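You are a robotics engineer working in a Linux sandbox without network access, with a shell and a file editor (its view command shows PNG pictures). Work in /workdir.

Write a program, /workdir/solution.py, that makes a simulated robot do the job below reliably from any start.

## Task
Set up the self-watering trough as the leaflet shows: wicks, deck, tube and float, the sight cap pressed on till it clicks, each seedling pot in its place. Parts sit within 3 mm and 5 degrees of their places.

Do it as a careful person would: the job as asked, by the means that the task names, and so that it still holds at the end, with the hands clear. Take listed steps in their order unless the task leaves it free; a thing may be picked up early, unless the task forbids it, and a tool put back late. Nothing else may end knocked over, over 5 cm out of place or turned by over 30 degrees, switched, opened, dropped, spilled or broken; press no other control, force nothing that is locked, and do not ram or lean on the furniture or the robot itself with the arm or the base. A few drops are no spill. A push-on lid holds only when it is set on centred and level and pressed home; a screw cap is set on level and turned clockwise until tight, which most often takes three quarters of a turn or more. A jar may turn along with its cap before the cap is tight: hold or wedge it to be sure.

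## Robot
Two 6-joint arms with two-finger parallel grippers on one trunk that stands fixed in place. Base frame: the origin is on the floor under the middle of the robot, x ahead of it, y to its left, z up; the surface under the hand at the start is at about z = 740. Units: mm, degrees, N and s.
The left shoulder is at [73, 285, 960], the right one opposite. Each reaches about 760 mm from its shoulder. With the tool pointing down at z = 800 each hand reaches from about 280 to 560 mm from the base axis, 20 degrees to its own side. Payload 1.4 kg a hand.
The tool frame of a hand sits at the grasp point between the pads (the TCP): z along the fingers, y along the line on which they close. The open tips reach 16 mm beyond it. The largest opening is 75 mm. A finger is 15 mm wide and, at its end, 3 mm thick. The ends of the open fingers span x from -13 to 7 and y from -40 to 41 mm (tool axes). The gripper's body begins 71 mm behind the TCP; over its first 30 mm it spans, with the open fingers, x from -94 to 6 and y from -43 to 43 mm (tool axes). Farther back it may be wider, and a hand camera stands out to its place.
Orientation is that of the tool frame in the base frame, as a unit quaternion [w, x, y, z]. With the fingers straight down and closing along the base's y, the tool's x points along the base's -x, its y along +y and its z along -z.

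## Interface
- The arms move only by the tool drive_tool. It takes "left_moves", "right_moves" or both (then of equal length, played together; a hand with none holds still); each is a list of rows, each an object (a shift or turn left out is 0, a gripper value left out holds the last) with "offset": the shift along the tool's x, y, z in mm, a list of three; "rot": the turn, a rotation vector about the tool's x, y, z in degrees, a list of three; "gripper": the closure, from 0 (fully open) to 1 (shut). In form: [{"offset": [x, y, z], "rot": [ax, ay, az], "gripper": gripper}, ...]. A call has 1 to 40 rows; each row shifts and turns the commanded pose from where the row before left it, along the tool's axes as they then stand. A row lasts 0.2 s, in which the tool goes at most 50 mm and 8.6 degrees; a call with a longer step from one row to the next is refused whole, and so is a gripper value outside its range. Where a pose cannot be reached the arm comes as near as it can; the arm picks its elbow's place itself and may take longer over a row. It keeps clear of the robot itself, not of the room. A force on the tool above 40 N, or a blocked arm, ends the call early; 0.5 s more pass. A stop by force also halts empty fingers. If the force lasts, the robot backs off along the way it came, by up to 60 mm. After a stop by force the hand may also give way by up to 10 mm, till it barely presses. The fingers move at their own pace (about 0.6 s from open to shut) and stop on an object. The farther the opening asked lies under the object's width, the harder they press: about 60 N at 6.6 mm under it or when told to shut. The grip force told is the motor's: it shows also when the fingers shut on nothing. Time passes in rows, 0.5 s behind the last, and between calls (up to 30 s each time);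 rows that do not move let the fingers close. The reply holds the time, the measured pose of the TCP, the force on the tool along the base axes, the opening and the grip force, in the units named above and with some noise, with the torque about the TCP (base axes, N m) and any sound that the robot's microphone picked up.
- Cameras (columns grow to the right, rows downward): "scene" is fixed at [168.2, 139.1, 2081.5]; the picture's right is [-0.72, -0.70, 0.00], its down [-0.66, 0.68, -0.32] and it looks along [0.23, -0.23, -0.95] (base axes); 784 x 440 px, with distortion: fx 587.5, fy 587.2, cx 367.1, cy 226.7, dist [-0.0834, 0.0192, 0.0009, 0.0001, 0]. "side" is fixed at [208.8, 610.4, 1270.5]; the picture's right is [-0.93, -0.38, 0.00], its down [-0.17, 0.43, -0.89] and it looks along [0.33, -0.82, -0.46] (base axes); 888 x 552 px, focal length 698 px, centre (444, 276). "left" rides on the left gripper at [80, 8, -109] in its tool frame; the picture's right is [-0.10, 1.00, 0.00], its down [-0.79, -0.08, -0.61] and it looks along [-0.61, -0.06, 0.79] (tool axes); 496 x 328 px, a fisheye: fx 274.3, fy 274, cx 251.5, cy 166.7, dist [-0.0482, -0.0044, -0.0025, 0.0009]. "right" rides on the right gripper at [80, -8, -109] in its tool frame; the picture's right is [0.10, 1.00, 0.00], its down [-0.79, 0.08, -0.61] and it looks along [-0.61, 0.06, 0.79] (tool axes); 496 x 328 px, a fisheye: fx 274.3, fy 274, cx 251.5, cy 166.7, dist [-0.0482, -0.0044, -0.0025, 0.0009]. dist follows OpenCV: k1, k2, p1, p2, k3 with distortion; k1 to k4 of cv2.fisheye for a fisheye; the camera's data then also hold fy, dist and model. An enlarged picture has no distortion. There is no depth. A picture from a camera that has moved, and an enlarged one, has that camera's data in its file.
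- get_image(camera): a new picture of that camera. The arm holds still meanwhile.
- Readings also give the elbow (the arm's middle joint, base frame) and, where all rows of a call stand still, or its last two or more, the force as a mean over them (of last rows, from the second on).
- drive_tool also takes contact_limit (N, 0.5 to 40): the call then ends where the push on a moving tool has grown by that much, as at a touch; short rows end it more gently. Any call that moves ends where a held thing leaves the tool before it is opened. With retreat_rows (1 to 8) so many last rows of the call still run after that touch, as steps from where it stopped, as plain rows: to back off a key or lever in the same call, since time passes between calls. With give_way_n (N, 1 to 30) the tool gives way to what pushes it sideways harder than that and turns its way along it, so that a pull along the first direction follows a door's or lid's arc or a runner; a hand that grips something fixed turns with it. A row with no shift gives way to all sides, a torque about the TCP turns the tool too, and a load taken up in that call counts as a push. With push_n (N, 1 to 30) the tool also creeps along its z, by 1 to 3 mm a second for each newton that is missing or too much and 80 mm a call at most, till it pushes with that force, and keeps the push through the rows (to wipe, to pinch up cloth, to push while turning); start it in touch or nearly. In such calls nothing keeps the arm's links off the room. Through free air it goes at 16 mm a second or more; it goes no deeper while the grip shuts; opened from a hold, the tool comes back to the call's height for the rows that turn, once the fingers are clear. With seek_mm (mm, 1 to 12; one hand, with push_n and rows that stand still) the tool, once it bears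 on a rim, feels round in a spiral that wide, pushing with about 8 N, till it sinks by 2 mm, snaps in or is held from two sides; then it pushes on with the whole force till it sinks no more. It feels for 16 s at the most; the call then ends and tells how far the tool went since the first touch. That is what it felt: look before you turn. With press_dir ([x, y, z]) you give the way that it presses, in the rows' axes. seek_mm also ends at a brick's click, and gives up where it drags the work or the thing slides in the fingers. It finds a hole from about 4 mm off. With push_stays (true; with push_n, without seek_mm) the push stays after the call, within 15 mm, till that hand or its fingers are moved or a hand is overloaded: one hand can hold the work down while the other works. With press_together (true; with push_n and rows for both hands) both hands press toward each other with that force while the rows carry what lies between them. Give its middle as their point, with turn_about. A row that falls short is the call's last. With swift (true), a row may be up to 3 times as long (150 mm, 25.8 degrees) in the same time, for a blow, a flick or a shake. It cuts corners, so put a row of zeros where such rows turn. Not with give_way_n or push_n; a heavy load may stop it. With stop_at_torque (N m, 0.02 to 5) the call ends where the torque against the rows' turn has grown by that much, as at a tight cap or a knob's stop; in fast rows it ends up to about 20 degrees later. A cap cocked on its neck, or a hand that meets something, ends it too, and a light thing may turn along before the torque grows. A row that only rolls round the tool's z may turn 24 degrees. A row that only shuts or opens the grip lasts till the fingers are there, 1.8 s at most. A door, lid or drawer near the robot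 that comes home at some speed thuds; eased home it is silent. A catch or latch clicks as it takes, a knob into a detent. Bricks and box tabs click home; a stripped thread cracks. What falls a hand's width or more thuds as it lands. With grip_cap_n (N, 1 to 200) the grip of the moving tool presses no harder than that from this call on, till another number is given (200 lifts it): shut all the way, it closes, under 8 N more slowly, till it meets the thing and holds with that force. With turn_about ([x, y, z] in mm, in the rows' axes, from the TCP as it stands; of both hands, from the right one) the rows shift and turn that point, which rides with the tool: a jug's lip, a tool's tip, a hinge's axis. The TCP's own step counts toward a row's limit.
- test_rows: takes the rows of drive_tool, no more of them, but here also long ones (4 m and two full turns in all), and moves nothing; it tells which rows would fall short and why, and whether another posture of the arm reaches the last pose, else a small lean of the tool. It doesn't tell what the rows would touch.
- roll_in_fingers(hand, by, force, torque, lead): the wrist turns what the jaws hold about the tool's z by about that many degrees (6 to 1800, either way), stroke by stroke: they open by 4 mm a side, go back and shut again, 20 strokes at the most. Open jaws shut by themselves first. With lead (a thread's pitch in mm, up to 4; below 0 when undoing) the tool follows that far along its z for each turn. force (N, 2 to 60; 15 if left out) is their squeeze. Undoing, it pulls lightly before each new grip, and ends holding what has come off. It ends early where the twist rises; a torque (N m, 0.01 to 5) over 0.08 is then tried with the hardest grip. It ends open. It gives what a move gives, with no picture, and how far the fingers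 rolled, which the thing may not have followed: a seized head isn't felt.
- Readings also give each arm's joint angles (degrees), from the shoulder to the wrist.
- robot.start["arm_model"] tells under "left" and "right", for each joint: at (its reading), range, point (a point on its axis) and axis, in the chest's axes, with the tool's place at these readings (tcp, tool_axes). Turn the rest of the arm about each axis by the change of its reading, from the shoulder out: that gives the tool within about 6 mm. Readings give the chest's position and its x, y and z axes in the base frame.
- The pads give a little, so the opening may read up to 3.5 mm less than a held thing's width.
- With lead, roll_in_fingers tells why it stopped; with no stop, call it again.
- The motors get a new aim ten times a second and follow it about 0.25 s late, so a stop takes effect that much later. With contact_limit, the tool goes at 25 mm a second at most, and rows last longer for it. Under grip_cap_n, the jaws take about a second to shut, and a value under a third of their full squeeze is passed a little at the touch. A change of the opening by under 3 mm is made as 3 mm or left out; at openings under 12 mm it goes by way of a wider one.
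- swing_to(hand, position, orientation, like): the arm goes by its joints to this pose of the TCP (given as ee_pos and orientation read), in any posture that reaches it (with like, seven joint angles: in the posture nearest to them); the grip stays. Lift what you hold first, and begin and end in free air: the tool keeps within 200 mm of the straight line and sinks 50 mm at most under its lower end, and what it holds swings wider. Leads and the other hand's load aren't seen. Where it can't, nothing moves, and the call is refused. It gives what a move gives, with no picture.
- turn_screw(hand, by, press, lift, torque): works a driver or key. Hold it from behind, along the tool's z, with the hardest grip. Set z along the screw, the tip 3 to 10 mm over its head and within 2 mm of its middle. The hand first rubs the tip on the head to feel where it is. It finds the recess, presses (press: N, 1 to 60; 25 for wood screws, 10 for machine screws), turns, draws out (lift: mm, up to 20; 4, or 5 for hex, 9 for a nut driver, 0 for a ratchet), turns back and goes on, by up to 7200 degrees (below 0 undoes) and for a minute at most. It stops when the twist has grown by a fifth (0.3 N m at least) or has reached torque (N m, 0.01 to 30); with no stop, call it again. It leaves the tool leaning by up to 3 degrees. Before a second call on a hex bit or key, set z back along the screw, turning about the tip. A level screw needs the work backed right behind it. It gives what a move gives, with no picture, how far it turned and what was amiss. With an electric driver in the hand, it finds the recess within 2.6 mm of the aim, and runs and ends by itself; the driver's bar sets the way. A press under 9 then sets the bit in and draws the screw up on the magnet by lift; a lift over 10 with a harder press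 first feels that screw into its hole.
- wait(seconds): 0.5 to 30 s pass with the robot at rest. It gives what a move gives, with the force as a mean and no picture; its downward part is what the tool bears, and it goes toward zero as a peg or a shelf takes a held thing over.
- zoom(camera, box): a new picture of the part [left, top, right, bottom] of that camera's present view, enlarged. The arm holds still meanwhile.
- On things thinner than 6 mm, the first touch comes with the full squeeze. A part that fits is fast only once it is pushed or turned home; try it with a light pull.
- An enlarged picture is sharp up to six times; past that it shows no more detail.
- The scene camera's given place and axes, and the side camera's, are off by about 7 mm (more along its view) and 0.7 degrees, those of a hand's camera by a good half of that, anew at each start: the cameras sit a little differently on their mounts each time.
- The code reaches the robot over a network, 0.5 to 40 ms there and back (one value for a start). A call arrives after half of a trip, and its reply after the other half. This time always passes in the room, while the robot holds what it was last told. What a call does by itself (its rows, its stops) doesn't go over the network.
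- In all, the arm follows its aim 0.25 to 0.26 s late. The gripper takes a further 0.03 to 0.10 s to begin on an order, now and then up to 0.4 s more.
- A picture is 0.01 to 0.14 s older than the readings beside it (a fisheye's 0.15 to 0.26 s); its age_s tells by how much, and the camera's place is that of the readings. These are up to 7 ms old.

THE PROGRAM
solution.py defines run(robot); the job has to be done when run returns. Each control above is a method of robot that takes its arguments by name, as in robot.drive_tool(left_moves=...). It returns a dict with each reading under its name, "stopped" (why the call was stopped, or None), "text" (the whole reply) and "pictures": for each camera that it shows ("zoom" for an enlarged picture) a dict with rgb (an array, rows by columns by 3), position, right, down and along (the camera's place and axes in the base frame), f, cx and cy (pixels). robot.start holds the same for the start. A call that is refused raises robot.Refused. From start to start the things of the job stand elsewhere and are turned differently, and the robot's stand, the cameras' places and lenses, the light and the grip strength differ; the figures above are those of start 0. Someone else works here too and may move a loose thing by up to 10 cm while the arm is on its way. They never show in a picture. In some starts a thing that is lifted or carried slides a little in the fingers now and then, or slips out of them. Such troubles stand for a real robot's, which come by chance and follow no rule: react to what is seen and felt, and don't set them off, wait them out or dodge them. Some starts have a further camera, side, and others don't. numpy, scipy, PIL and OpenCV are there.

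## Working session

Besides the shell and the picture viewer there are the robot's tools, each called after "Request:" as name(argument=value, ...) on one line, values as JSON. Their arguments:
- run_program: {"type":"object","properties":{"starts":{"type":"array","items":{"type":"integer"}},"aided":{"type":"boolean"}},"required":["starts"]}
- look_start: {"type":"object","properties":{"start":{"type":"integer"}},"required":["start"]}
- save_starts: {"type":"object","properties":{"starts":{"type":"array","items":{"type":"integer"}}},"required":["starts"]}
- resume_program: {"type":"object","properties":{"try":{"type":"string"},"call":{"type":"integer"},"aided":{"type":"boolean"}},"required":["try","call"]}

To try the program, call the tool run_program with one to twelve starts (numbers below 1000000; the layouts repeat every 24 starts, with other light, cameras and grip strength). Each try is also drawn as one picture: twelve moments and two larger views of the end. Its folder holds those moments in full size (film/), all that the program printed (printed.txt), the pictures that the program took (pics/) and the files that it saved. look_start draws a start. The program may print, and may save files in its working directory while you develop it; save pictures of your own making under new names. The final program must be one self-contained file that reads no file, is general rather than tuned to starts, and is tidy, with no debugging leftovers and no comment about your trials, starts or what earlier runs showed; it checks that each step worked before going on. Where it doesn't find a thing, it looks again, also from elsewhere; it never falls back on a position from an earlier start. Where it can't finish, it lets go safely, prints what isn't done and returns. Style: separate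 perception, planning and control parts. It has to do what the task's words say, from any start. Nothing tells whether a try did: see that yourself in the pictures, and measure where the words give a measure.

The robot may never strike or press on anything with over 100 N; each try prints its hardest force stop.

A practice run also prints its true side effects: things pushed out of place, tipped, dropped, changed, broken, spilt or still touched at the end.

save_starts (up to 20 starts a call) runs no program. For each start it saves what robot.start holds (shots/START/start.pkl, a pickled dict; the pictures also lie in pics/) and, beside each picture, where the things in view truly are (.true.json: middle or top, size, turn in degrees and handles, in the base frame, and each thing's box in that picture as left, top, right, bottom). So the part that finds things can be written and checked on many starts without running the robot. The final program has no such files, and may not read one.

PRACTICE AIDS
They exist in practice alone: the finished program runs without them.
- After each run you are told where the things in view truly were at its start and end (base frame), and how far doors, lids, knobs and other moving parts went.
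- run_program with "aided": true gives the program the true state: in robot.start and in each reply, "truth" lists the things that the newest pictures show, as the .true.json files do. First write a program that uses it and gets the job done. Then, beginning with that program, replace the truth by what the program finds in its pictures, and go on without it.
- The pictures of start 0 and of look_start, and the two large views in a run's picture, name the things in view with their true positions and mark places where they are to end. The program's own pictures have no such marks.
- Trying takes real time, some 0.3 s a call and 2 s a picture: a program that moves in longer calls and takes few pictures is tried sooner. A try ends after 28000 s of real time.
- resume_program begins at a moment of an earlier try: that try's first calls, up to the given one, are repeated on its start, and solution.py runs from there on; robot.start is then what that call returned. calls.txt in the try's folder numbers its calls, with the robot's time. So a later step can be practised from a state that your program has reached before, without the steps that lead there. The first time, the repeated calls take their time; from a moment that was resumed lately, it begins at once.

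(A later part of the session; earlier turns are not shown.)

View /workdir/v/a.png

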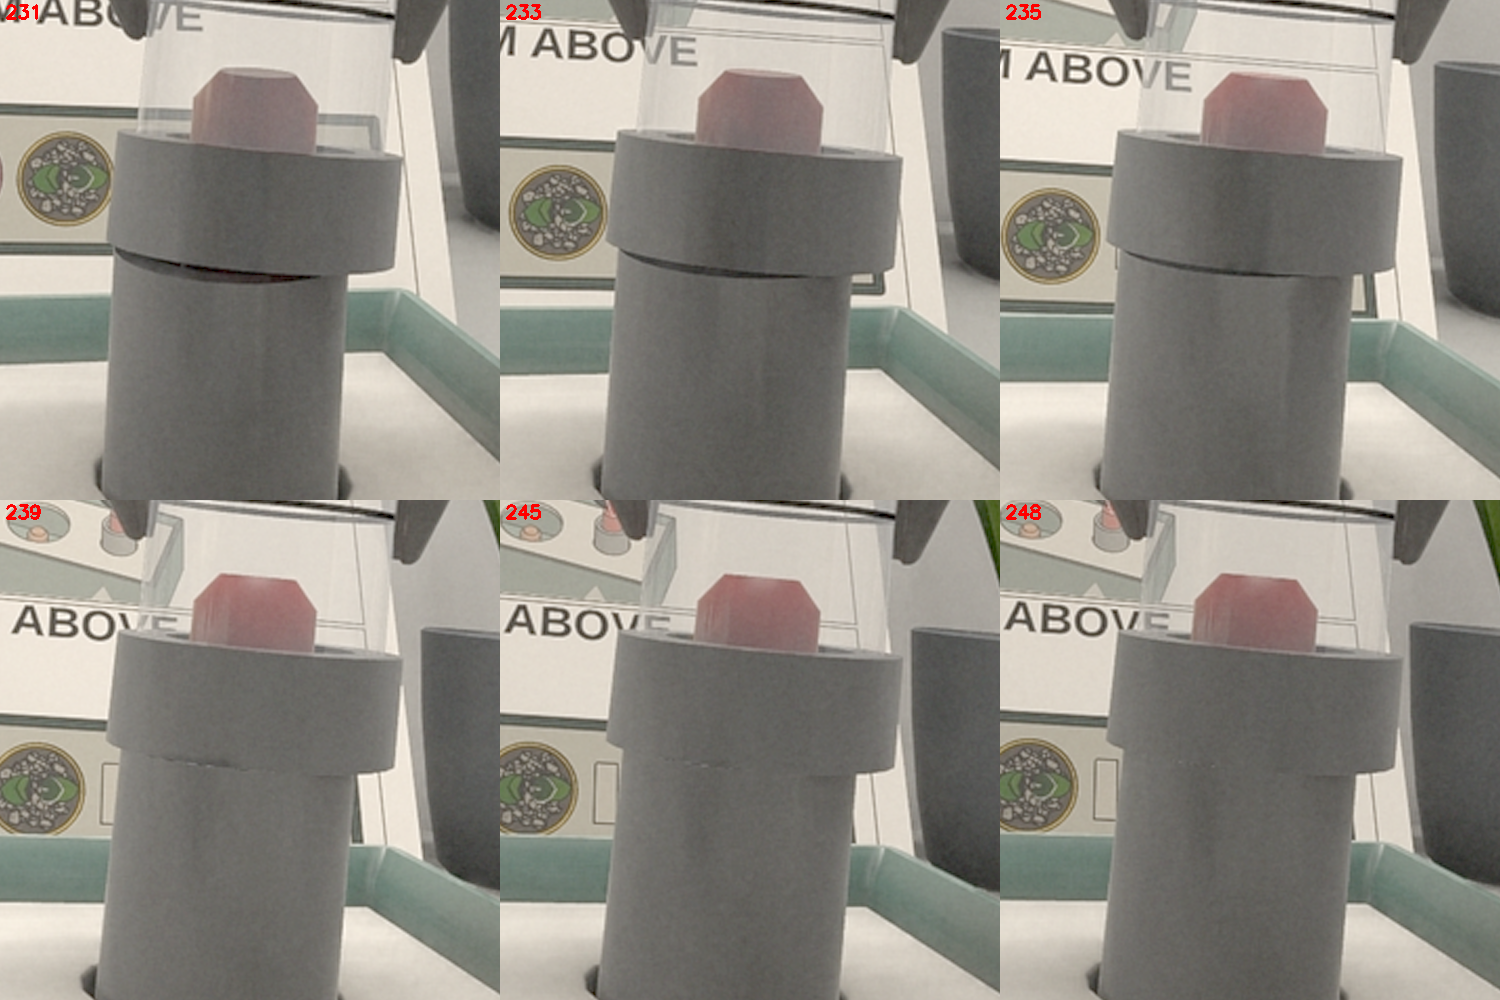

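```bash
cd /workdir; python3 - <<'E'
import json,glob
for s in (0,3,5):
    f=sorted(glob.glob(f'shots/{s}/pics/*scene*.true.json'))[0]; j=json.load(open(f))
    L=j if isinstance(j,list) else next(v for v in j.values() if isinstance(v,list))
    for t in L:
        if any(k in t['name'] for k in ('cap','tube','float')) or s==0 and any(k in t['name'] for k in ('wick','pot','trough')): print({k:v for k,v in t.items() if k!='box'})
E
cat dev/calib.py dev/cal2.py; grep -h "loose True" runs/018_start*/out.txt | awk '{n=$3; if($3=="sight"||$3=="blue"||$3=="pink"||$3=="yellow"||$3=="parts")n=$3; print n,$NF}' | sort | uniq -c
```

```text
{'name': 'watering trough', 'centre': [565.0, -209.0, 771.0], 'size': [270.0, 80.0, 62.0], 'yaw': 99.0, 'tilt': 0, 'foot_top_z': [740.0, 802.0]}
{'name': 'clay wick', 'centre': [480.0, -399.0, 758.0], 'size': [14.0, 14.0, 36.0], 'yaw': 22.0, 'tilt': 0, 'foot_top_z': [740.0, 776.0]}
{'name': 'clay wick', 'centre': [291.0, -140.0, 758.0], 'size': [14.0, 14.0, 36.0], 'yaw': -75.0, 'tilt': 0, 'foot_top_z': [740.0, 776.0]}
{'name': 'clay wick', 'centre': [305.0, -390.0, 758.0], 'size': [14.0, 14.0, 36.0], 'yaw': 104.0, 'tilt': 0, 'foot_top_z': [740.0, 776.0]}
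{'name': 'pot deck', 'centre': [433.0, 70.0, 754.0], 'size': [258.0, 68.0, 29.0], 'yaw': -140.0, 'tilt': 0, 'foot_top_z': [740.0, 769.0]}
{'name': 'level tube', 'centre': [456.0, -248.0, 775.0], 'size': [24.0, 24.0, 70.0], 'yaw': -76.0, 'tilt': 0, 'foot_top_z': [740.0, 810.0]}
{'name': 'level float', 'centre': [358.0, -213.0, 789.0], 'size': [16.0, 16.0, 88.0], 'yaw': -90.0, 'tilt': 0, 'foot_top_z': [745.0, 833.0]}
{'name': 'pink seedling pot', 'centre': [286.0, -218.0, 787.0], 'size': [50.0, 50.0, 94.0], 'yaw': -53.0, 'tilt': 0, 'foot_top_z': [740.0, 834.0]}
{'name': 'yellow seedling pot', 'centre': [540.0, -454.0, 787.0], 'size': [50.0, 50.0, 94.0], 'yaw': -31.0, 'tilt': 0, 'foot_top_z': [740.0, 834.0]}
{'name': 'blue seedling pot', 'centre': [455.0, -121.0, 787.0], 'size': [50.0, 50.0, 94.0], 'yaw': -169.0, 'tilt': 0, 'foot_top_z': [740.0, 834.0]}
{'name': 'sight cap', 'centre': [434.0, -324.0, 755.0], 'size': [30.0, 30.0, 50.0], 'yaw': -20.0, 'tilt': 92, 'foot_top_z': [738.0, 771.0]}
{'name': 'level tube', 'centre': [266.0, -261.0, 775.0], 'size': [24.0, 24.0, 70.0], 'yaw': 39.0, 'tilt': 0, 'foot_top_z': [740.0, 810.0]}
{'name': 'level float', 'centre': [334.0, -137.0, 789.0], 'size': [16.0, 16.0, 88.0], 'yaw': -82.0, 'tilt': 0, 'foot_top_z': [745.0, 833.0]}
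{'name': 'sight cap', 'centre': [419.0, -150.0, 755.0], 'size': [30.0, 30.0, 50.0], 'yaw': 22.0, 'tilt': 92, 'foot_top_z': [738.0, 771.0]}
{'name': 'level tube', 'centre': [470.0, -411.0, 775.0], 'size': [24.0, 24.0, 70.0], 'yaw': 95.0, 'tilt': 0, 'foot_top_z': [740.0, 810.0]}
{'name': 'level float', 'centre': [275.0, -111.0, 789.0], 'size': [16.0, 16.0, 88.0], 'yaw': -96.0, 'tilt': 0, 'foot_top_z': [745.0, 833.0]}
{'name': 'sight cap', 'centre': [380.0, -36.0, 755.0], 'size': [30.0, 30.0, 50.0], 'yaw': 133.0, 'tilt': 92, 'foot_top_z': [738.0, 771.0]}
from lib import *
def calibrate(fn,par,data,iters=6,fixed=(),reach=3,verbose=True,first_search=True):
    """data: list of dict(view,T,C,screens,(prior))"""
    keys=[k for k in par if k not in fixed]
    for it in range(iters):
        sh=fn(par); alt=[fn({**par,k:par[k]+0.01}) for k in keys]
        Hh=np.eye(len(keys))*0.2; g=np.zeros(len(keys)); res=[]; fs=[]
        for d in data:
            v=d['view']; pi=np.linalg.inv(d['C']); prior=d.setdefault('prior',d['T'])
            f=fit_shape(v,sh,prior,d['C'],d['screens']) if (first_search and it in(0,iters//2)) else refine_pose(v,sh,d['T'],prior,pi,d['screens'])
            if f is None: continue
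            d['T']=T=f.pose; d['fit']=f; fs.append(f.found)
            s=Samples(v,sh,T,d['screens']); eye=inv(T)[:3,3]; rows=sh.edges_from(eye)
            idx=np.argmin(((s.points[:,None]-rows[None,:,:3])**2).sum(2),1)
            off,stg=edge_offsets(v,s,reach)
            A=np.einsum('ni,nik->nk',s.normals,s.jacobian); B=[]
            for a in alt:
                r2=a.edges_from(eye)
                if len(r2)!=len(rows): B.append(np.zeros(len(s))); continue
                B.append(((v.project(apply(T,r2[idx,:3]))-s.pixels)*s.normals).sum(1)/0.01)
            B=np.array(B).T
            w=np.clip((stg-.03)/.08,0,1)/(1+(off/1.5)**2)**2/np.hypot(.35,.12*s.scale)**2*min(1,40/len(s))
            AA=A.T@(A*w[:,None])+pi; AB=A.T@(B*w[:,None]); Ar=A.T@(w*off)+pi@twist_between(T,prior)
            Hh+=B.T@(B*w[:,None])-AB.T@np.linalg.solve(AA,AB); g+=B.T@(w*off)-AB.T@np.linalg.solve(AA,Ar)
        dp=np.linalg.solve(Hh,g)
        for k,x in zip(keys,dp): par[k]+=float(np.clip(x*1.3,-1,1))
    sd=np.sqrt(np.diag(np.linalg.inv(Hh)))
    print(' '.join(f'{k}={par[k]:.2f}({e:.2f})' for k,e in zip(keys,sd)),'| found',np.round(np.mean(fs),2),np.round(np.min(fs),2))
    return par
from calib import *
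def truth_pose(t):
    c=np.array(t['centre'],float)
    if t['tilt']>45:
        R=about(2,t['yaw'])@about(1,t['tilt']); return frame(R,c-R[:,2]*t['size'][2]/2)
    return flat_pose(c[0],c[1],t['foot_top_z'][0],t['yaw'])
def looks(key,runs=('011_start0','011_start3')):
    out=[]
    for r in runs:
        D=pickle.load(open(f'/workdir/runs/{r}/data.pkl','rb'))
        for l in D['looks']:
            if key in l['t']['name'] and not('blue' in l['t']['name'] and r.endswith('3')):
                v=View(l['view']); W=truth_pose(l['t']); T=inv(l['cam'])@W
                A=adjoint(inv(W)@l['tool']); C=A@variances(6,1.5)@A.T
                if key not in('deck','watering','block'): C[5,:]=C[:,5]=0
                scr=[(hand_shape(l['gap']),inv(l['cam'])@l['tool'],2)]
                out.append(dict(view=v,T=T,C=C+1e-7*np.eye(6),screens=scr,name=l['t']['name'],W=W,l=l))
    return out
if __name__=='__main__':
    key=sys.argv[1]
    fn,fixed={'wick':(wick_shape,['r']),'tube':(tube_shape,['r']),'cap':(cap_shape,['r']),'float':(float_shape,['top']),'deck':(deck_shape,['hx','t']),'seedling':(lambda p:pot_shape('x',p),['r'])}[key]
    POT_CUES['x']=ANY
    par=dict((pot_shape if key=='seedling' else fn).__defaults__[0]); data=looks(key)
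    for a in sys.argv[2:]: k,v=a.split('='); par[k]=float(v)
    calibrate(fn,par,data,iters=8,fixed=fixed,reach=5)
    calibrate(fn,par,data,iters=6,fixed=fixed,reach=3,first_search=False)
    for d in data: print(np.round(d['fit'].found,2),d['fit'].count,(d['l']['cam']@d['T'])[:3,3]-d['W'][:3,3])
    grid([draw(d['view'],[(fn(par),d['T'],(0,255,255))],screens=d['screens'],gain=1.4) for d in data[:8]],4)
      2 blue 739.]
     21 blue 740.]
     13 deck/loose 740.]
      5 deck/loose 741.]
     10 float/loose 744.]
      4 float/loose 745.]
     28 parts 740.]
      4 pink 739.]
     18 pink 740.]
      8 sight 756.]
     21 sight 757.]
      1 sight 758.]
     43 trough/loose 740.]
     19 trough/loose 741.]
     14 tube/loose 740.]
     10 wick/loose 739.]
     32 wick/loose 740.]
     16 yellow 740.]
```

```bash
cd /workdir && ls && wc -l src/*.py dev/*.py && ls runs | tail -30
```

```text
cache
dev
pics
runs
shots
solution.py
src
start0
v
   309 src/a_geometry.py
   233 src/b_parts.py
   195 src/c_edges.py
   148 src/d_belief.py
   333 src/e_survey.py
    77 src/e_teyes.py
   308 src/f_plan.py
   165 src/h_hand.py
   222 src/i_handle.py
   102 src/j_job.py
     5 dev/build.py
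    28 dev/cal2.py
    29 dev/calib.py
    13 dev/cat.py
    41 dev/common.py
    28 dev/e_body.py
    37 dev/e_look.py
    16 dev/e_scene.py
    23 dev/e_servo.py
    20 dev/e_servo2.py
    18 dev/e_stiff.py
     4 dev/ed.py
    50 dev/exp_base.py
    57 dev/fing.py
    33 dev/kin.py
    13 dev/layouts.py
     9 dev/leaf.py
    22 dev/leaf2.py
    21 dev/lib.py
   115 dev/log.py
    10 dev/mont.py
    34 dev/pl.py
    32 dev/plotlay.py
    21 dev/r.py
    12 dev/rec.py
    17 dev/sv.py
    30 dev/sv2.py
    33 dev/sv3.py
    28 dev/sv4.py
    21 dev/t1.py
     7 dev/t10.py
    13 dev/t11.py
    15 dev/t12.py
     9 dev/t13.py
     8 dev/t14.py
    14 dev/t2.py
    20 dev/t3.py
     6 dev/t4.py
    34 dev/t5.py
    31 dev/t6.py
    24 dev/t7.py
     9 dev/t8.py
    13 dev/t9.py
    16 dev/t_body.py
    25 dev/t_body2.py
    12 dev/t_body3.py
    21 dev/t_drive.py
    12 dev/t_drive2.py
    18 dev/t_f.py
    10 dev/t_servo.py
    11 dev/t_servo2.py
    25 dev/vm.py
    11 dev/vm2.py
  3276 total
009_start5
009_start7
009_start8
009_start9
010_start15
010_start16
010_start17
010_start18
010_start19
010_start20
010_start21
010_start22
010_start23
011_start0
011_start3
012_start3
013_start3
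013_start5
014_start3
015_start3
016_start3
017_start3
018_start0
018_start3
018_start5
018_start6
019_start3
020_start3
021_start3
022_start3
```

```bash
cd /workdir && cat src/a_geometry.py src/b_parts.py
```

```text
"""Sets up the self-watering trough: wicks, deck, tube, float, sight cap and seedling pots.

Units are mm, N and s; angles are in degrees where they are named, in radians inside twists.
The file has five parts: geometry and part models, perception, planning, control, and the job.
"""
import functools
import itertools

import cv2
import numpy as np
from scipy import ndimage
from scipy.spatial import ConvexHull
from scipy.spatial.transform import Rotation

# ======================================================================================
# Geometry
# ======================================================================================

UP = np.array([0.0, 0.0, 1.0])
DEG = np.pi / 180


def unit(v):
    v = np.asarray(v, float)
    return v / np.maximum(np.linalg.norm(v, axis=-1, keepdims=True), 1e-12)


def rot(v):
    """Rotation matrix of a rotation vector (radians)."""
    return cv2.Rodrigues(np.asarray(v, float))[0]


def about(axis, angle):
    """Rotation matrices about the x (0), y (1) or z (2) axis for an array of angles."""
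    angle = np.asarray(angle, float) * DEG
    i, j = (axis + 1) % 3, (axis + 2) % 3
    R = np.zeros(angle.shape + (3, 3))
    R[..., axis, axis] = 1
    R[..., i, i] = R[..., j, j] = np.cos(angle)
    R[..., j, i], R[..., i, j] = np.sin(angle), -np.sin(angle)
    return R


def rotvec(R):
    return Rotation.from_matrix(R).as_rotvec()


def frame(R=None, t=(0, 0, 0)):
    """A pose, or an array of poses, as 4 x 4 matrices."""
    R, t = np.eye(3) if R is None else R, np.asarray(t, float)
    T = np.zeros(np.broadcast_shapes(R.shape[:-2], t.shape[:-1]) + (4, 4))
    T[..., :3, :3], T[..., :3, 3], T[..., 3, 3] = R, t, 1
    return T


def inv(T):
    return frame(T[:3, :3].T, -T[:3, :3].T @ T[:3, 3])


def apply(T, X):
    return np.asarray(X, float) @ T[:3, :3].T + T[:3, 3]


def shifted(T, d):
    """The pose T moved by d along the axes that it is given in."""
    return frame(T[..., :3, :3], T[..., :3, 3] + d)


def twisted(T, d):
    """The pose T shifted by d[:3] and turned by d[3:], both along its own axes."""
    return T @ frame(rot(d[3:]), d[:3])


def twist_between(A, B):
    D = inv(A) @ B
    return np.r_[D[:3, 3], rotvec(D[:3, :3])]


def adjoint(T):
    """Takes a twist along the axes of T to the axes of the frame that T is given in."""
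    R = T[:3, :3]
    return np.block([[R, np.cross(T[:3, 3], R.T).T], [np.zeros((3, 3)), R]])


def variances(shift, turn):
    """Covariance of a twist from its standard deviations in mm and degrees."""
    return np.diag(np.r_[np.broadcast_to(shift, 3), np.broadcast_to(turn, 3) * DEG] ** 2)


def level_variances(T, shift, turn):
    """The same for deviations along the base's axes, as a twist of the pose T."""
    R = np.kron(np.eye(2), T[:3, :3].T)
    return R @ variances(shift, turn) @ R.T


def blend(A, B, s):
    return twisted(A, s * twist_between(A, B))


def flat_pose(x, y, z, yaw=0.0):
    return frame(about(2, yaw), (x, y, z))


def heading(v):
    return np.arctan2(v[1], v[0]) / DEG


def direction(angle):
    return np.array([np.cos(angle * DEG), np.sin(angle * DEG), 0.0])


def wrap(angle):
    return (angle + 180) % 360 - 180


def angle_between(a, b):
    return np.arccos(np.clip(unit(a) @ unit(b), -1, 1)) / DEG


def turn_onto(a, b):
    """The smallest rotation that takes direction a to direction b."""
    return rot(unit(np.cross(a, b)) * angle_between(a, b) * DEG)


def tool_rotation(azimuth, tilt):
    """Fingers down and closing level; the hand's camera faces `azimuth`, the tips lean that way by `tilt`."""
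    return about(2, azimuth) @ about(1, -np.asarray(tilt)) @ np.diag([-1.0, 1.0, -1.0])


def hull(points):
    """Planes (outward normal, offset) of the convex hull of the points."""
    return np.unique(np.round(ConvexHull(points).equations, 5), axis=0)


def box(xs, ys, zs):
    return hull(list(itertools.product(xs, ys, zs)))


def ring_points(r, z, x=0.0, n=20):
    a = np.arange(n) * 2 * np.pi / n
    return np.c_[x + r * np.cos(a), r * np.sin(a), np.full(n, z)]


def drum(r0, z0, r1, z1, x=0.0):
    return hull(np.vstack([ring_points(r0, z0, x), ring_points(r1, z1, x)]))


def ray_span(planes, start, step, grow):
    """Where the rays start + s * step enter and leave a convex solid that is grown by `grow`."""
    gap = grow - (start @ planes[:, :3].T + planes[:, 3])
    rate = step @ planes[:, :3].T
    rate = np.where(np.abs(rate) < 1e-9, 1e-9, rate)
    s = gap / rate
    return np.where(rate < 0, s, -np.inf).max(1), np.where(rate > 0, s, np.inf).min(1)


class Arm:
    """Kinematics of one arm. Joint angles turn the same way for both arms here."""

    SHOULDER, UPPER, FORE, WRIST = (20, 0, 0), (0, 0, 264), (245, 0, 60), (0, 0, -74)
    TOOL = np.array([44.0, 0.0, 166.3])
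    FLIP = np.diag([-1.0, 1.0, -1.0])
    STIFFNESS = np.array([80e3, 80e3, 80e3, 10e3, 10e3, 10e3]) * DEG      # N mm for a degree

    def __init__(self, model, chest):
        self.base = np.array([*model["point"][0][:2], model["point"][1][2]]) + chest
        self.sign = np.sign(model["axis"][0][2])
        self.limits = np.sort([self.angles(end) for end in np.array(model["range"]).T], axis=0)

    def angles(self, reading):
        q = np.asarray(reading, float)[[0, 1, 3, 4, 5, 6]] - (0, 0, 0, 0, 90, 0)
        return q * (self.sign, 1, 1, 1, self.sign, self.sign)

    def chain(self, q):
        """The tool's pose, and a point and the axis of each joint."""
        turn = about(2, q[..., 0])
        pitch = turn @ about(1, q[..., 1] + q[..., 2] + q[..., 3] - 180)
        shoulder = self.base + turn @ self.SHOULDER
        elbow = shoulder + turn @ about(1, q[..., 1]) @ self.UPPER
        bend = elbow + turn @ about(1, q[..., 1] + q[..., 2] - 90) @ self.FORE
        wrist = bend + pitch @ self.WRIST
        R = pitch @ about(0, -q[..., 4]) @ about(2, -q[..., 5]) @ self.FLIP
        points = [np.broadcast_to(self.base, wrist.shape), shoulder, elbow, bend, wrist, wrist]
        axes = [turn[..., 2], turn[..., 1], turn[..., 1], turn[..., 1], -pitch[..., 0], R[..., 2]]
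        return frame(R, wrist + R @ self.TOOL), np.stack(points, -2), np.stack(axes, -2)

    def pose(self, q):
        return self.chain(np.asarray(q, float))[0]

    def jacobian(self, q):
        """The tool's twist, along its own axes, for a degree of each joint."""
        T, points, axes = self.chain(q)
        return np.vstack([T[:3, :3].T @ np.cross(axes, T[:3, 3] - points).T, T[:3, :3].T @ axes.T]) * DEG

    def solve(self, T):
        """Joint angles for tool poses, and how many degrees they keep from the limits (below 0: out of reach)."""
        R = T[..., :3, :3]
        wrist = T[..., :3, 3] - R @ self.TOOL - self.base
        q1 = np.arctan2(wrist[..., 1], wrist[..., 0]) / DEG
        M = about(2, -q1) @ R @ self.FLIP
        pitch = np.arctan2(M[..., 0, 2], M[..., 2, 2]) / DEG
        q5 = np.arcsin(np.clip(M[..., 1, 2], -1, 1)) / DEG
        q6 = -np.arctan2(M[..., 1, 0], M[..., 1, 1]) / DEG
        link = about(1, pitch) @ self.WRIST
        r = np.hypot(wrist[..., 0], wrist[..., 1]) - self.SHOULDER[0] - link[..., 0]
        z = wrist[..., 2] - link[..., 2]
        upper, fore, span = self.UPPER[2], np.linalg.norm(self.FORE), np.hypot(r, z)
        bent = np.arccos(np.clip((span ** 2 - upper ** 2 - fore ** 2) / (2 * upper * fore), -1, 1))
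        q2 = (np.arctan2(r, z) - np.arctan2(fore * np.sin(bent), upper + fore * np.cos(bent))) / DEG
        q3 = (bent + np.arctan2(self.FORE[2], self.FORE[0])) / DEG
        q = np.stack([q1, q2, q3, pitch + 180 - q2 - q3, q5, q6], -1)
        slack = np.minimum(q - self.limits[0], self.limits[1] - q).min(-1)
        return q, np.minimum(slack, (upper + fore - span - 3) / 2)


class Shape:
    """A rigid thing: convex solids with holes, and the edges by which it is seen.

    An edge's cue is a weighting of log red, green and blue that is higher on the edge's
    `inside`; a cue of zeros stands for a change of any kind. An edge with a `facing`
    counts only for cameras on that side of it.
    """

    def __init__(self):
        self.solids = []
        self.cones = []
        self.edges = np.zeros((0, 15))
        self.centre, self.radius = np.zeros(3), 0.0

    def solid(self, planes, *holes):
        self.solids.append((planes, holes))
        return self

    def bound(self, centre, radius):
        self.centre, self.radius = np.array(centre, float), radius
        return self

    def _add(self, points, *rest):
        parts = [np.broadcast_to(np.asarray(a, float), points.shape) for a in (points, *rest)]
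        self.edges = np.vstack([self.edges, np.hstack(parts)])

    def line(self, a, b, inside, cue, step=6.0, facing=(0, 0, 0)):
        a, b = np.array(a, float), np.array(b, float)
        n = max(2, int(round(np.linalg.norm(b - a) / step)))
        self._add(a + np.outer((np.arange(n) + 0.5) / n, b - a), unit(b - a), inside, cue, facing)

    def rectangle(self, hx, hy, z, inside, cue, step=6.0, facing=(0, 0)):
        """A level rectangle; `inside` and `facing` are given as (outward, upward)."""
        for out, half, spacing in (((0, hy, 0), (hx, 0, 0), step), ((hx, 0, 0), (0, hy, 0), step / 2)):
            for middle in (np.array(out), -np.array(out)):
                sides = [unit(middle) * v[0] + UP * v[1] for v in (inside, facing)]
                self.line(middle - half + UP * z, middle + half + UP * z, sides[0], cue, spacing, sides[1])

    def circle(self, r, z, inside, cue, x=0.0, n=24, facing=(0, 0)):
        """A level circle; `inside` and `facing` are given as (outward, upward)."""
        out = ring_points(1.0, 0.0, n=n)
        self._add(out * r + (x, 0, z), np.cross(UP, out), out * inside[0] + UP * inside[1], cue,
                  out * facing[0] + UP * facing[1])

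    def turned(self, profile, cue, *holes):
        """A body of revolution with the (radius, height) corners given from below, seen by its outline."""
        corners = np.array([(0, profile[0][1]), *profile, (0, profile[-1][1])], float)
        runs = unit(np.diff(corners, axis=0))
        normals = runs[:, ::-1] * (1, -1)
        for (r0, z0), (r1, z1) in zip(profile, profile[1:]):
            if z1 > z0:
                self.solid(drum(r0, z0, r1, z1), *holes)
                self.cones.append((r0, z0, r1, z1, np.array(cue, float), int(np.clip((z1 - z0) / 2, 1, 14))))
        for (r, z), below, above, run in zip(profile, normals, normals[1:], runs[1:]):
            if below @ run < 0:
                for away in (below, above):
                    self.circle(r, z, -below - above, cue, n=int(np.clip(3 * r, 24, 48)), facing=-away)
        return self

    def edges_from(self, eye):
        """Edge samples as rows (point, tangent, inside, cue) for a camera at `eye`."""
        rows = [self.edges[((eye - self.edges[:, :3]) * self.edges[:, 12:]).sum(1) >= 0, :12]]
        for r0, z0, r1, z1, cue, n in self.cones:
            slope = (r1 - r0) / (z1 - z0)
            c = (r0 + slope * (eye[2] - z0)) / max(np.hypot(eye[0], eye[1]), 1e-6)
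            if abs(c) >= 0.98:
                continue
            s = (np.arange(n)[:, None] + 0.5) / n
            for side in (1, -1):
                out = direction(heading(eye) + side * np.arccos(c) / DEG)
                points = out * (r0 + s * (r1 - r0)) + UP * (z0 + s * (z1 - z0))
                rows.append(np.hstack([points, np.tile(np.r_[unit(out * slope + UP), -out, cue], (n, 1))]))
        return np.vstack(rows)

    def hides(self, points, eye, grow):
        """Which of the points the shape hides from the eye (both in the shape's frame)."""
        step = eye - points
        s = np.clip(((self.centre - points) * step).sum(1) / (step * step).sum(1), 0, 1)
        near = np.linalg.norm(points + s[:, None] * step - self.centre, axis=1) < self.radius + max(grow, 0)
        hidden = np.zeros(len(points), bool)
        for planes, holes in self.solids:
            k = np.flatnonzero(near & ~hidden)
            if not len(k):
                break
            a, b = ray_span(planes, points[k], step[k], grow)
            a, b = np.maximum(a, 0), np.minimum(b, 1)
            hit = a < b
            for hole in holes:
                c, d = ray_span(hole, points[k], step[k], -grow)
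                hit &= (c > a) | (d < b)
            hidden[k] = hit
        return hidden


# ======================================================================================
# Models of the parts and of the hand
# ======================================================================================

TABLE = 740.0
ANY = np.zeros(3)
LIGHT = np.ones(3) / 3
RED = np.array([1.0, -0.7, -0.3])
WOOD = np.array([0.6, 0.2, -0.8])
POT_CUES = {"pink": (1.0, -1.3, 0.3), "yellow": (0.4, 0.4, -0.8), "blue": (-0.9, 0.0, 0.9)}

WICK_SEATS = (-98.0, -40.0, 40.0)        # along the trough, whose +x end takes the tube
TUBE_SEAT = 98.0
POT_SEATS = {"pink": -98.0, "yellow": -40.0, "blue": 40.0}      # as the leaflet shows them
FLOOR, SOCKET_TOP, LEDGE, RIM = 8.4, 18.4, 50.0, 62.0
PLATE = 4.0                              # the deck's thickness
LEAFLET_DEPTH, LEAFLET_TOP = 134.0, 265.0
FINGER = [(16, -5, 2.6), (1.5, -18, 5.3), (-12, -30, 7.6), (-37.5, -57, 18.3), (-57, -92, 26)]    # z, back edge, thickness


def trough_shape():
    s = Shape().bound((0, 0, 31), 145)
    s.solid(box((-134, 134), (-39, 39), (1, LEDGE - 0.5)), box((-127.1, 127.1), (-32.1, 32.1), (FLOOR - 0.1, 80)))
    flare = [(i * x, j * y, z) for i in (1, -1) for j in (1, -1) for x, y, z in ((128, 33, 40), (134.9, 39.9, 72))]
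    s.solid(box((-134, 134), (-39, 39), (LEDGE - 0.5, RIM - 0.7)), hull(flare))
    s.rectangle(133.8, 38.8, RIM - 0.8, (-1, -1), ANY, facing=(-1, 0))
    s.rectangle(132.3, 37.3, RIM - 0.3, (1, 0), LIGHT, facing=(1, -0.25))
    s.rectangle(127.05, 32.1, LEDGE - 0.4, (1, 0), LIGHT, 9, facing=(-1, 0))
    s.rectangle(129.95, 35.1, LEDGE + 0.1, (-1, 0), LIGHT, 9, facing=(-1, 0))
    s.rectangle(126.6, 31.85, FLOOR, (-1, 0), LIGHT, 9, facing=(-1, 0))
    for i, j in itertools.product((1, -1), repeat=2):
        for away in ((-i, 0, 0), (0, -j, 0)):
            s.line((134.2 * i, 39.1 * j, 6), (134.2 * i, 39.1 * j, 58), (-i, -j, 0), ANY, facing=away)
    for x, inner in [(x, 8.95) for x in WICK_SEATS] + [(TUBE_SEAT, 13.85)]:
        s.solid(drum(inner + 2.3, FLOOR, inner + 2.3, SOCKET_TOP, x), drum(inner + 0.2, 0, inner + 0.2, 30, x))
        s.circle(inner, SOCKET_TOP, (1, 0), LIGHT, x, 16, facing=(-1, 0.1))
        s.circle(inner + 2.45, SOCKET_TOP, (-1, 0), LIGHT, x, 16, facing=(1, 0))
    return s


def deck_shape():
    holes = [(x, 21.25) for x in WICK_SEATS] + [(TUBE_SEAT, 12.85)]
    s = Shape().bound((0, 0, 10), 136)
    s.solid(box((-129, 129), (-34, 34), (0, PLATE)), *[drum(r + 0.2, -8, r + 0.2, 12, x) for x, r in holes])
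    s.solid(box((-6, 6), (-16, 16), (0, 29)))
    s.rectangle(129, 34.05, PLATE, (-1, 0), LIGHT, 8)
    for x, r in holes:
        s.circle(r, PLATE, (1, 0), LIGHT, x, 32)
    return s


def block_shape():
    s = Shape().bound((0, 0, 8), 120).solid(box((-115, 115), (-22, 22), (0, 17)))
    s.rectangle(115, 22, 17, (-1, 0), WOOD, facing=(-1, 0))
    s.rectangle(115, 22, 0, (-1, 1), WOOD, facing=(1, 0))
    return s


def leaflet_shape():
    """The leaning card, from the middle of its lower edge on; x runs along that edge."""
    corners = [(-210, 0, 1), (210, 0, 1), (210, LEAFLET_DEPTH, LEAFLET_TOP), (-210, LEAFLET_DEPTH, LEAFLET_TOP)]
    s = Shape().bound((0, 67, 132), 260).solid(hull(corners + [(x, y + 2, z - 1) for x, y, z in corners]))
    for a, b, inside, step in ((0, 1, (0, 1, 0), 7), (1, 2, (-1, 0, 0), 12), (3, 0, (1, 0, 0), 12)):
        s.line(corners[a], corners[b], inside, ANY, step)
    return s


def wick_shape():
    return Shape().bound((0, 0, 18), 20).turned([(5.4, 0), (7, 2.8), (7, 33.2), (5.4, 36)], RED)


def tube_shape():
    s = Shape().bound((0, 0, 35), 38).turned([(12, 0), (12, 70)], ANY, drum(9.1, -8, 9.1, 78))
    for z, face in ((0, -1), (70, 1)):
        s.circle(8.85, z, (1, 0), LIGHT, n=32, facing=(0, face))
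    s.circle(12, 70, (-1, 0), ANY, n=32, facing=(1, 0))
    return s


def float_shape():
    s = Shape().bound((0, 0, 44), 46).turned([(6.1, 0), (8.05, 3.2), (8.05, 20.2), (2.86, 23.3)], ANY)
    s.circle(8.05, 20.2, (-1, 1), LIGHT, n=32, facing=(1, 0))
    return s.turned([(2.86, 23.3), (2.86, 62.5), (4.3, 62.5), (6.44, 65.25), (6.44, 85.25), (4.3, 88)], RED)


def cap_shape(line):
    """The collar and the two rings on the glass, which look `line` mm wide."""
    s = Shape().bound((0, 0, 25), 30).turned([(15, 0), (15, 10.95)], ANY, drum(12, -8, 12, 20))
    s.circle(12.23, 0, (1, 0), LIGHT, n=32, facing=(0, -1))
    for z, side in itertools.product((25.2, 41.1), (1, -1)):
        s.circle(13.25, z + side * line / 2, (0, side), LIGHT, n=32, facing=(1, 0))
    if line > 2:
        s.cones.append((13.25, 14, 13.25, 48, ANY, 10))
    return s


def pot_shape(colour):
    s = Shape().bound((0, 0, 25), 36).turned([(17.2, 0), (19.7, 30), (25, 30), (25, 50.1)], POT_CUES[colour])
    s.circle(25, 50.1, (-1, 0), LIGHT, n=32, facing=(1, 0))
    s.circle(22.93, 50.1, (1, 0), LIGHT, n=32, facing=(-1, 0))
    return s


def finger_outline(gap):
    """The fingers' dark outline as the hand's camera sees it, in the tool frame."""
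    lines = [((5.84, 2.9, 14.5), (5.78, 6.86, -7.5), (0, -1, 0), 0), ((6.12, 9.34, -16.5), (6.06, 18.24, -37.5), (0, -1, 0), 0),
             ((6.5, 0.3, 14.0), (6.5, 1.5, 14.0), (-1, 0, -1), 0), ((-17.9, 0.12, 1.5), (-44.1, 1.9, -27.5), (0, 1, 0), 30),
             ((-5.4, 0.12, 15.0), (-11.8, 0.12, 8.5), (0, 1, 0), 30), ((3.5, 0.12, 15.6), (-3.5, 0.12, 15.6), (0, 1, 0), 60)]
    s = Shape()
    for side, (a, b, inside, least_gap) in itertools.product((1, -1), lines):
        if gap > least_gap:
            ends = (np.array([a, b]) + (0, gap / 2, 0)) * (1, side, 1)
            s.line(*ends, np.array(inside) * (1, side, 1), -LIGHT, min(2.0, np.linalg.norm(ends[1] - ends[0]) / 4))
    return s


def finger_points(gap, side):
    """Corners of one finger's convex pieces in the tool frame."""
    pieces = [[(x, y, z) for z, back, thick in part for x in (6.3, back) for y in (0, thick)]
              for part in (FINGER[:3], FINGER[2:])]
    return [(np.array(piece, float) + (0, gap / 2, 0)) * (1, side, 1) for piece in pieces]


@functools.lru_cache(None)
def hand_shape(gap):
    s = Shape().bound((-40, 0, -60), 150)
    for side in (1, -1):
        for piece in finger_points(gap, side):
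            s.solid(hull(piece))
    return s.solid(box((-94, 8), (-46, 46), (-101, -56)))


def hand_balls(gap):
    """Balls (x, y, z, radius) in the tool frame that outline the fingers, the body and the camera."""
    z, back, thick = np.array(FINGER).T
    balls = []
    for level in (16, 11, 6, 1, -5, -11, -17, -23, -30, -37, -44, -51, -57):
        x0, y1 = np.interp(-level, -z, back), np.interp(-level, -z, thick)
        across = np.linspace(x0, 6.3, int(np.ceil((6.3 - x0) / 12)) + 1)
        corners = [(x, y1) for x in across] + [(x0, 0), (6.3, 0)]
        balls += [(x, side * (gap / 2 + y), level, max(0, -level - 20) / 12) for x, y in corners for side in (1, -1)]
    balls += [(x, y, -76, 17) for x in (-82, -56, -30, -4) for y in (-32, 0, 32)]
    balls += [(x, 0, -117, 12) for x in (5, 25, 45, 62)] + [(85, -7, -116, 21), (85, 7, -116, 21)]
    return np.array(balls + [(-44, 0, -110, 34), (-44, 0, -160, 36)], float)


class Grasp:
    """A way to hold a part: the tool's pose in the part's frame and the width between the pads."""

    PAD = np.array([0.0, 0.0, 10.0])      # the middle of the pads' bearing part, in the tool frame

    def __init__(self, R, height, width, penalty):
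        self.pose, self.width, self.penalty = frame(R, height * UP - R @ self.PAD), width, penalty


def side_grasps(height, width, tilts, best=20, penalty=0.0, azimuths=(0,)):
    return [Grasp(tool_rotation(azimuth, tilt), height, width, penalty + ((abs(tilt) - best) / 25) ** 2)
            for azimuth in azimuths for tilt in tilts]


def end_grasps(length, penalty):
    """For a part that lies: a pad on each of its ends."""
    return [Grasp(about(0, turn), length / 2, length, penalty) for turn in (90, -90)]


class Kind:
    """What the program knows of a sort of part.

    `steps` are the (radius, top) of a round part, which may spin freely about its axis;
    `slabs` are the (x, y, half length, half width, top) of the others.
    """

    def __init__(self, name, shape, grasps=(), steps=(), slabs=(), squeeze=15, reversible=False, two_ended=False, far_shape=None):
        self.name, self.shape, self.grasps, self.squeeze = name, shape, grasps, squeeze
        self.steps, self.slabs = steps, slabs
        self.reversible, self.two_ended = reversible, two_ended      # either end will do; the ends look nearly alike
        self.round, self.far_shape, self.screen, self.evidence = bool(steps), far_shape or shape, shape, 0.4
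        self.height = max(row[-1] for row in steps or slabs)
        self.radius = max(r for r, _ in steps) if steps else max(np.hypot(abs(x) + a, abs(y) + b) for x, y, a, b, _ in slabs)

    def turned_round(self, T):
        """The pose T with the part's ends changed over, by half a turn about the upright through its middle."""
        middle = frame(None, apply(T, UP * self.height / 2))
        return middle @ frame(about(2, 180)) @ inv(middle) @ T

    def prisms(self, T):
        """Upright prisms (x, y, yaw, half length, half width, rounding, top) that enclose the part at pose T."""
        rows = [(*apply(T, (x, y, 0))[:2], heading(T[:3, 0]), a, b, 0, T[2, 3] + top) for x, y, a, b, top in self.slabs]
        lean = np.hypot(*T[:2, 2])
        for r, top in self.steps:
            ends = apply(T, [(0, 0, 0), (0, 0, top)])
            half = max(top * lean / 2 - 0.6 * r * lean, 0)
            rows.append((*ends.mean(0)[:2], heading(T[:3, 2]), half, 0, r, ends[:, 2].max() + r * lean))
        return rows

    def corners(self):
        """Points whose hull encloses the part."""
        if self.round:
            return np.vstack([ring_points(r, z, n=12) for r, top in self.steps for z in (0, top)])
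        return np.array([(x + i * a, y + j * b, z) for x, y, a, b, top in self.slabs
                         for i in (1, -1) for j in (1, -1) for z in (0, top)], float)

    def balls(self):
        """Balls that outline the part in its own frame."""
        if self.round:
            r, top = self.steps[0]
            return np.array([(0, 0, z, r) for z in np.linspace(r, max(top - r, r), 5)], float)
        _, _, a, b, _ = self.slabs[0]
        return np.array([(x, y, 3, 3) for x in np.linspace(3 - a, a - 3, 19) for y in np.linspace(3 - b, b - 3, 5)])


UPRIGHT = (0, 8, 15, 22, 29, 35, 40, 45, 50, 55)
WALLS = [(0, 0, 135, 40, SOCKET_TOP)] + [
    wall for s in (1, -1) for wall in ((0, 38 * s, 135, 2, RIM), (133 * s, 0, 2, 40, RIM),
                                       (0, 36 * s, 135, 4, LEDGE), (131 * s, 0, 4, 40, LEDGE))]
TROUGH = Kind("trough", trough_shape(), slabs=WALLS, two_ended=True)
LEAFLET = Kind("leaflet", leaflet_shape(), slabs=[(0, 67, 210, 67, 0), (0, LEAFLET_DEPTH, 210, 0, LEAFLET_TOP)])
BLOCK = Kind("parts block", block_shape(), slabs=[(0, 0, 115, 22, 17)])
WICK = Kind("wick", wick_shape(), side_grasps(22, 14, UPRIGHT) + side_grasps(28, 14, UPRIGHT, penalty=0.7)
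            + side_grasps(31, 14, UPRIGHT[4:], penalty=3),
            steps=[(7, 36)], reversible=True)
DECK = Kind("deck", deck_shape(), side_grasps(16, 12, UPRIGHT, azimuths=(90, -90))
            + side_grasps(17, 32, (-15, 0, 10, 20, 30, 40), 10, 1.5, (0, 180)),
            slabs=[(0, 0, 129, 34, PLATE), (0, 0, 6, 16, 29)], squeeze=40, two_ended=True)
TUBE = Kind("tube", tube_shape(), side_grasps(58, 24, UPRIGHT), steps=[(12, 70)], squeeze=25, reversible=True)
FLOAT = Kind("float", float_shape(), side_grasps(76, 13, UPRIGHT), steps=[(8, 88)])
CAP = Kind("sight cap", cap_shape(0.74), side_grasps(28, 26.5, UPRIGHT + (60, 65, 70), 35) + end_grasps(50, 2)
           + side_grasps(38, 26.5, (45, 50, 55), 35, 0.5) + side_grasps(28, 26.5, (90, 105, 120, 130, 140, -45, -60, -75, -90, -105, -120), 90, 0.5),
           steps=[(15, 50)], squeeze=35, two_ended=True, far_shape=cap_shape(3.4))
POTS = {colour: Kind(colour + " pot", pot_shape(colour), side_grasps(43, 50, UPRIGHT), steps=[(25, 50), (20, 94)], squeeze=20)
        for colour in POT_SEATS}
```

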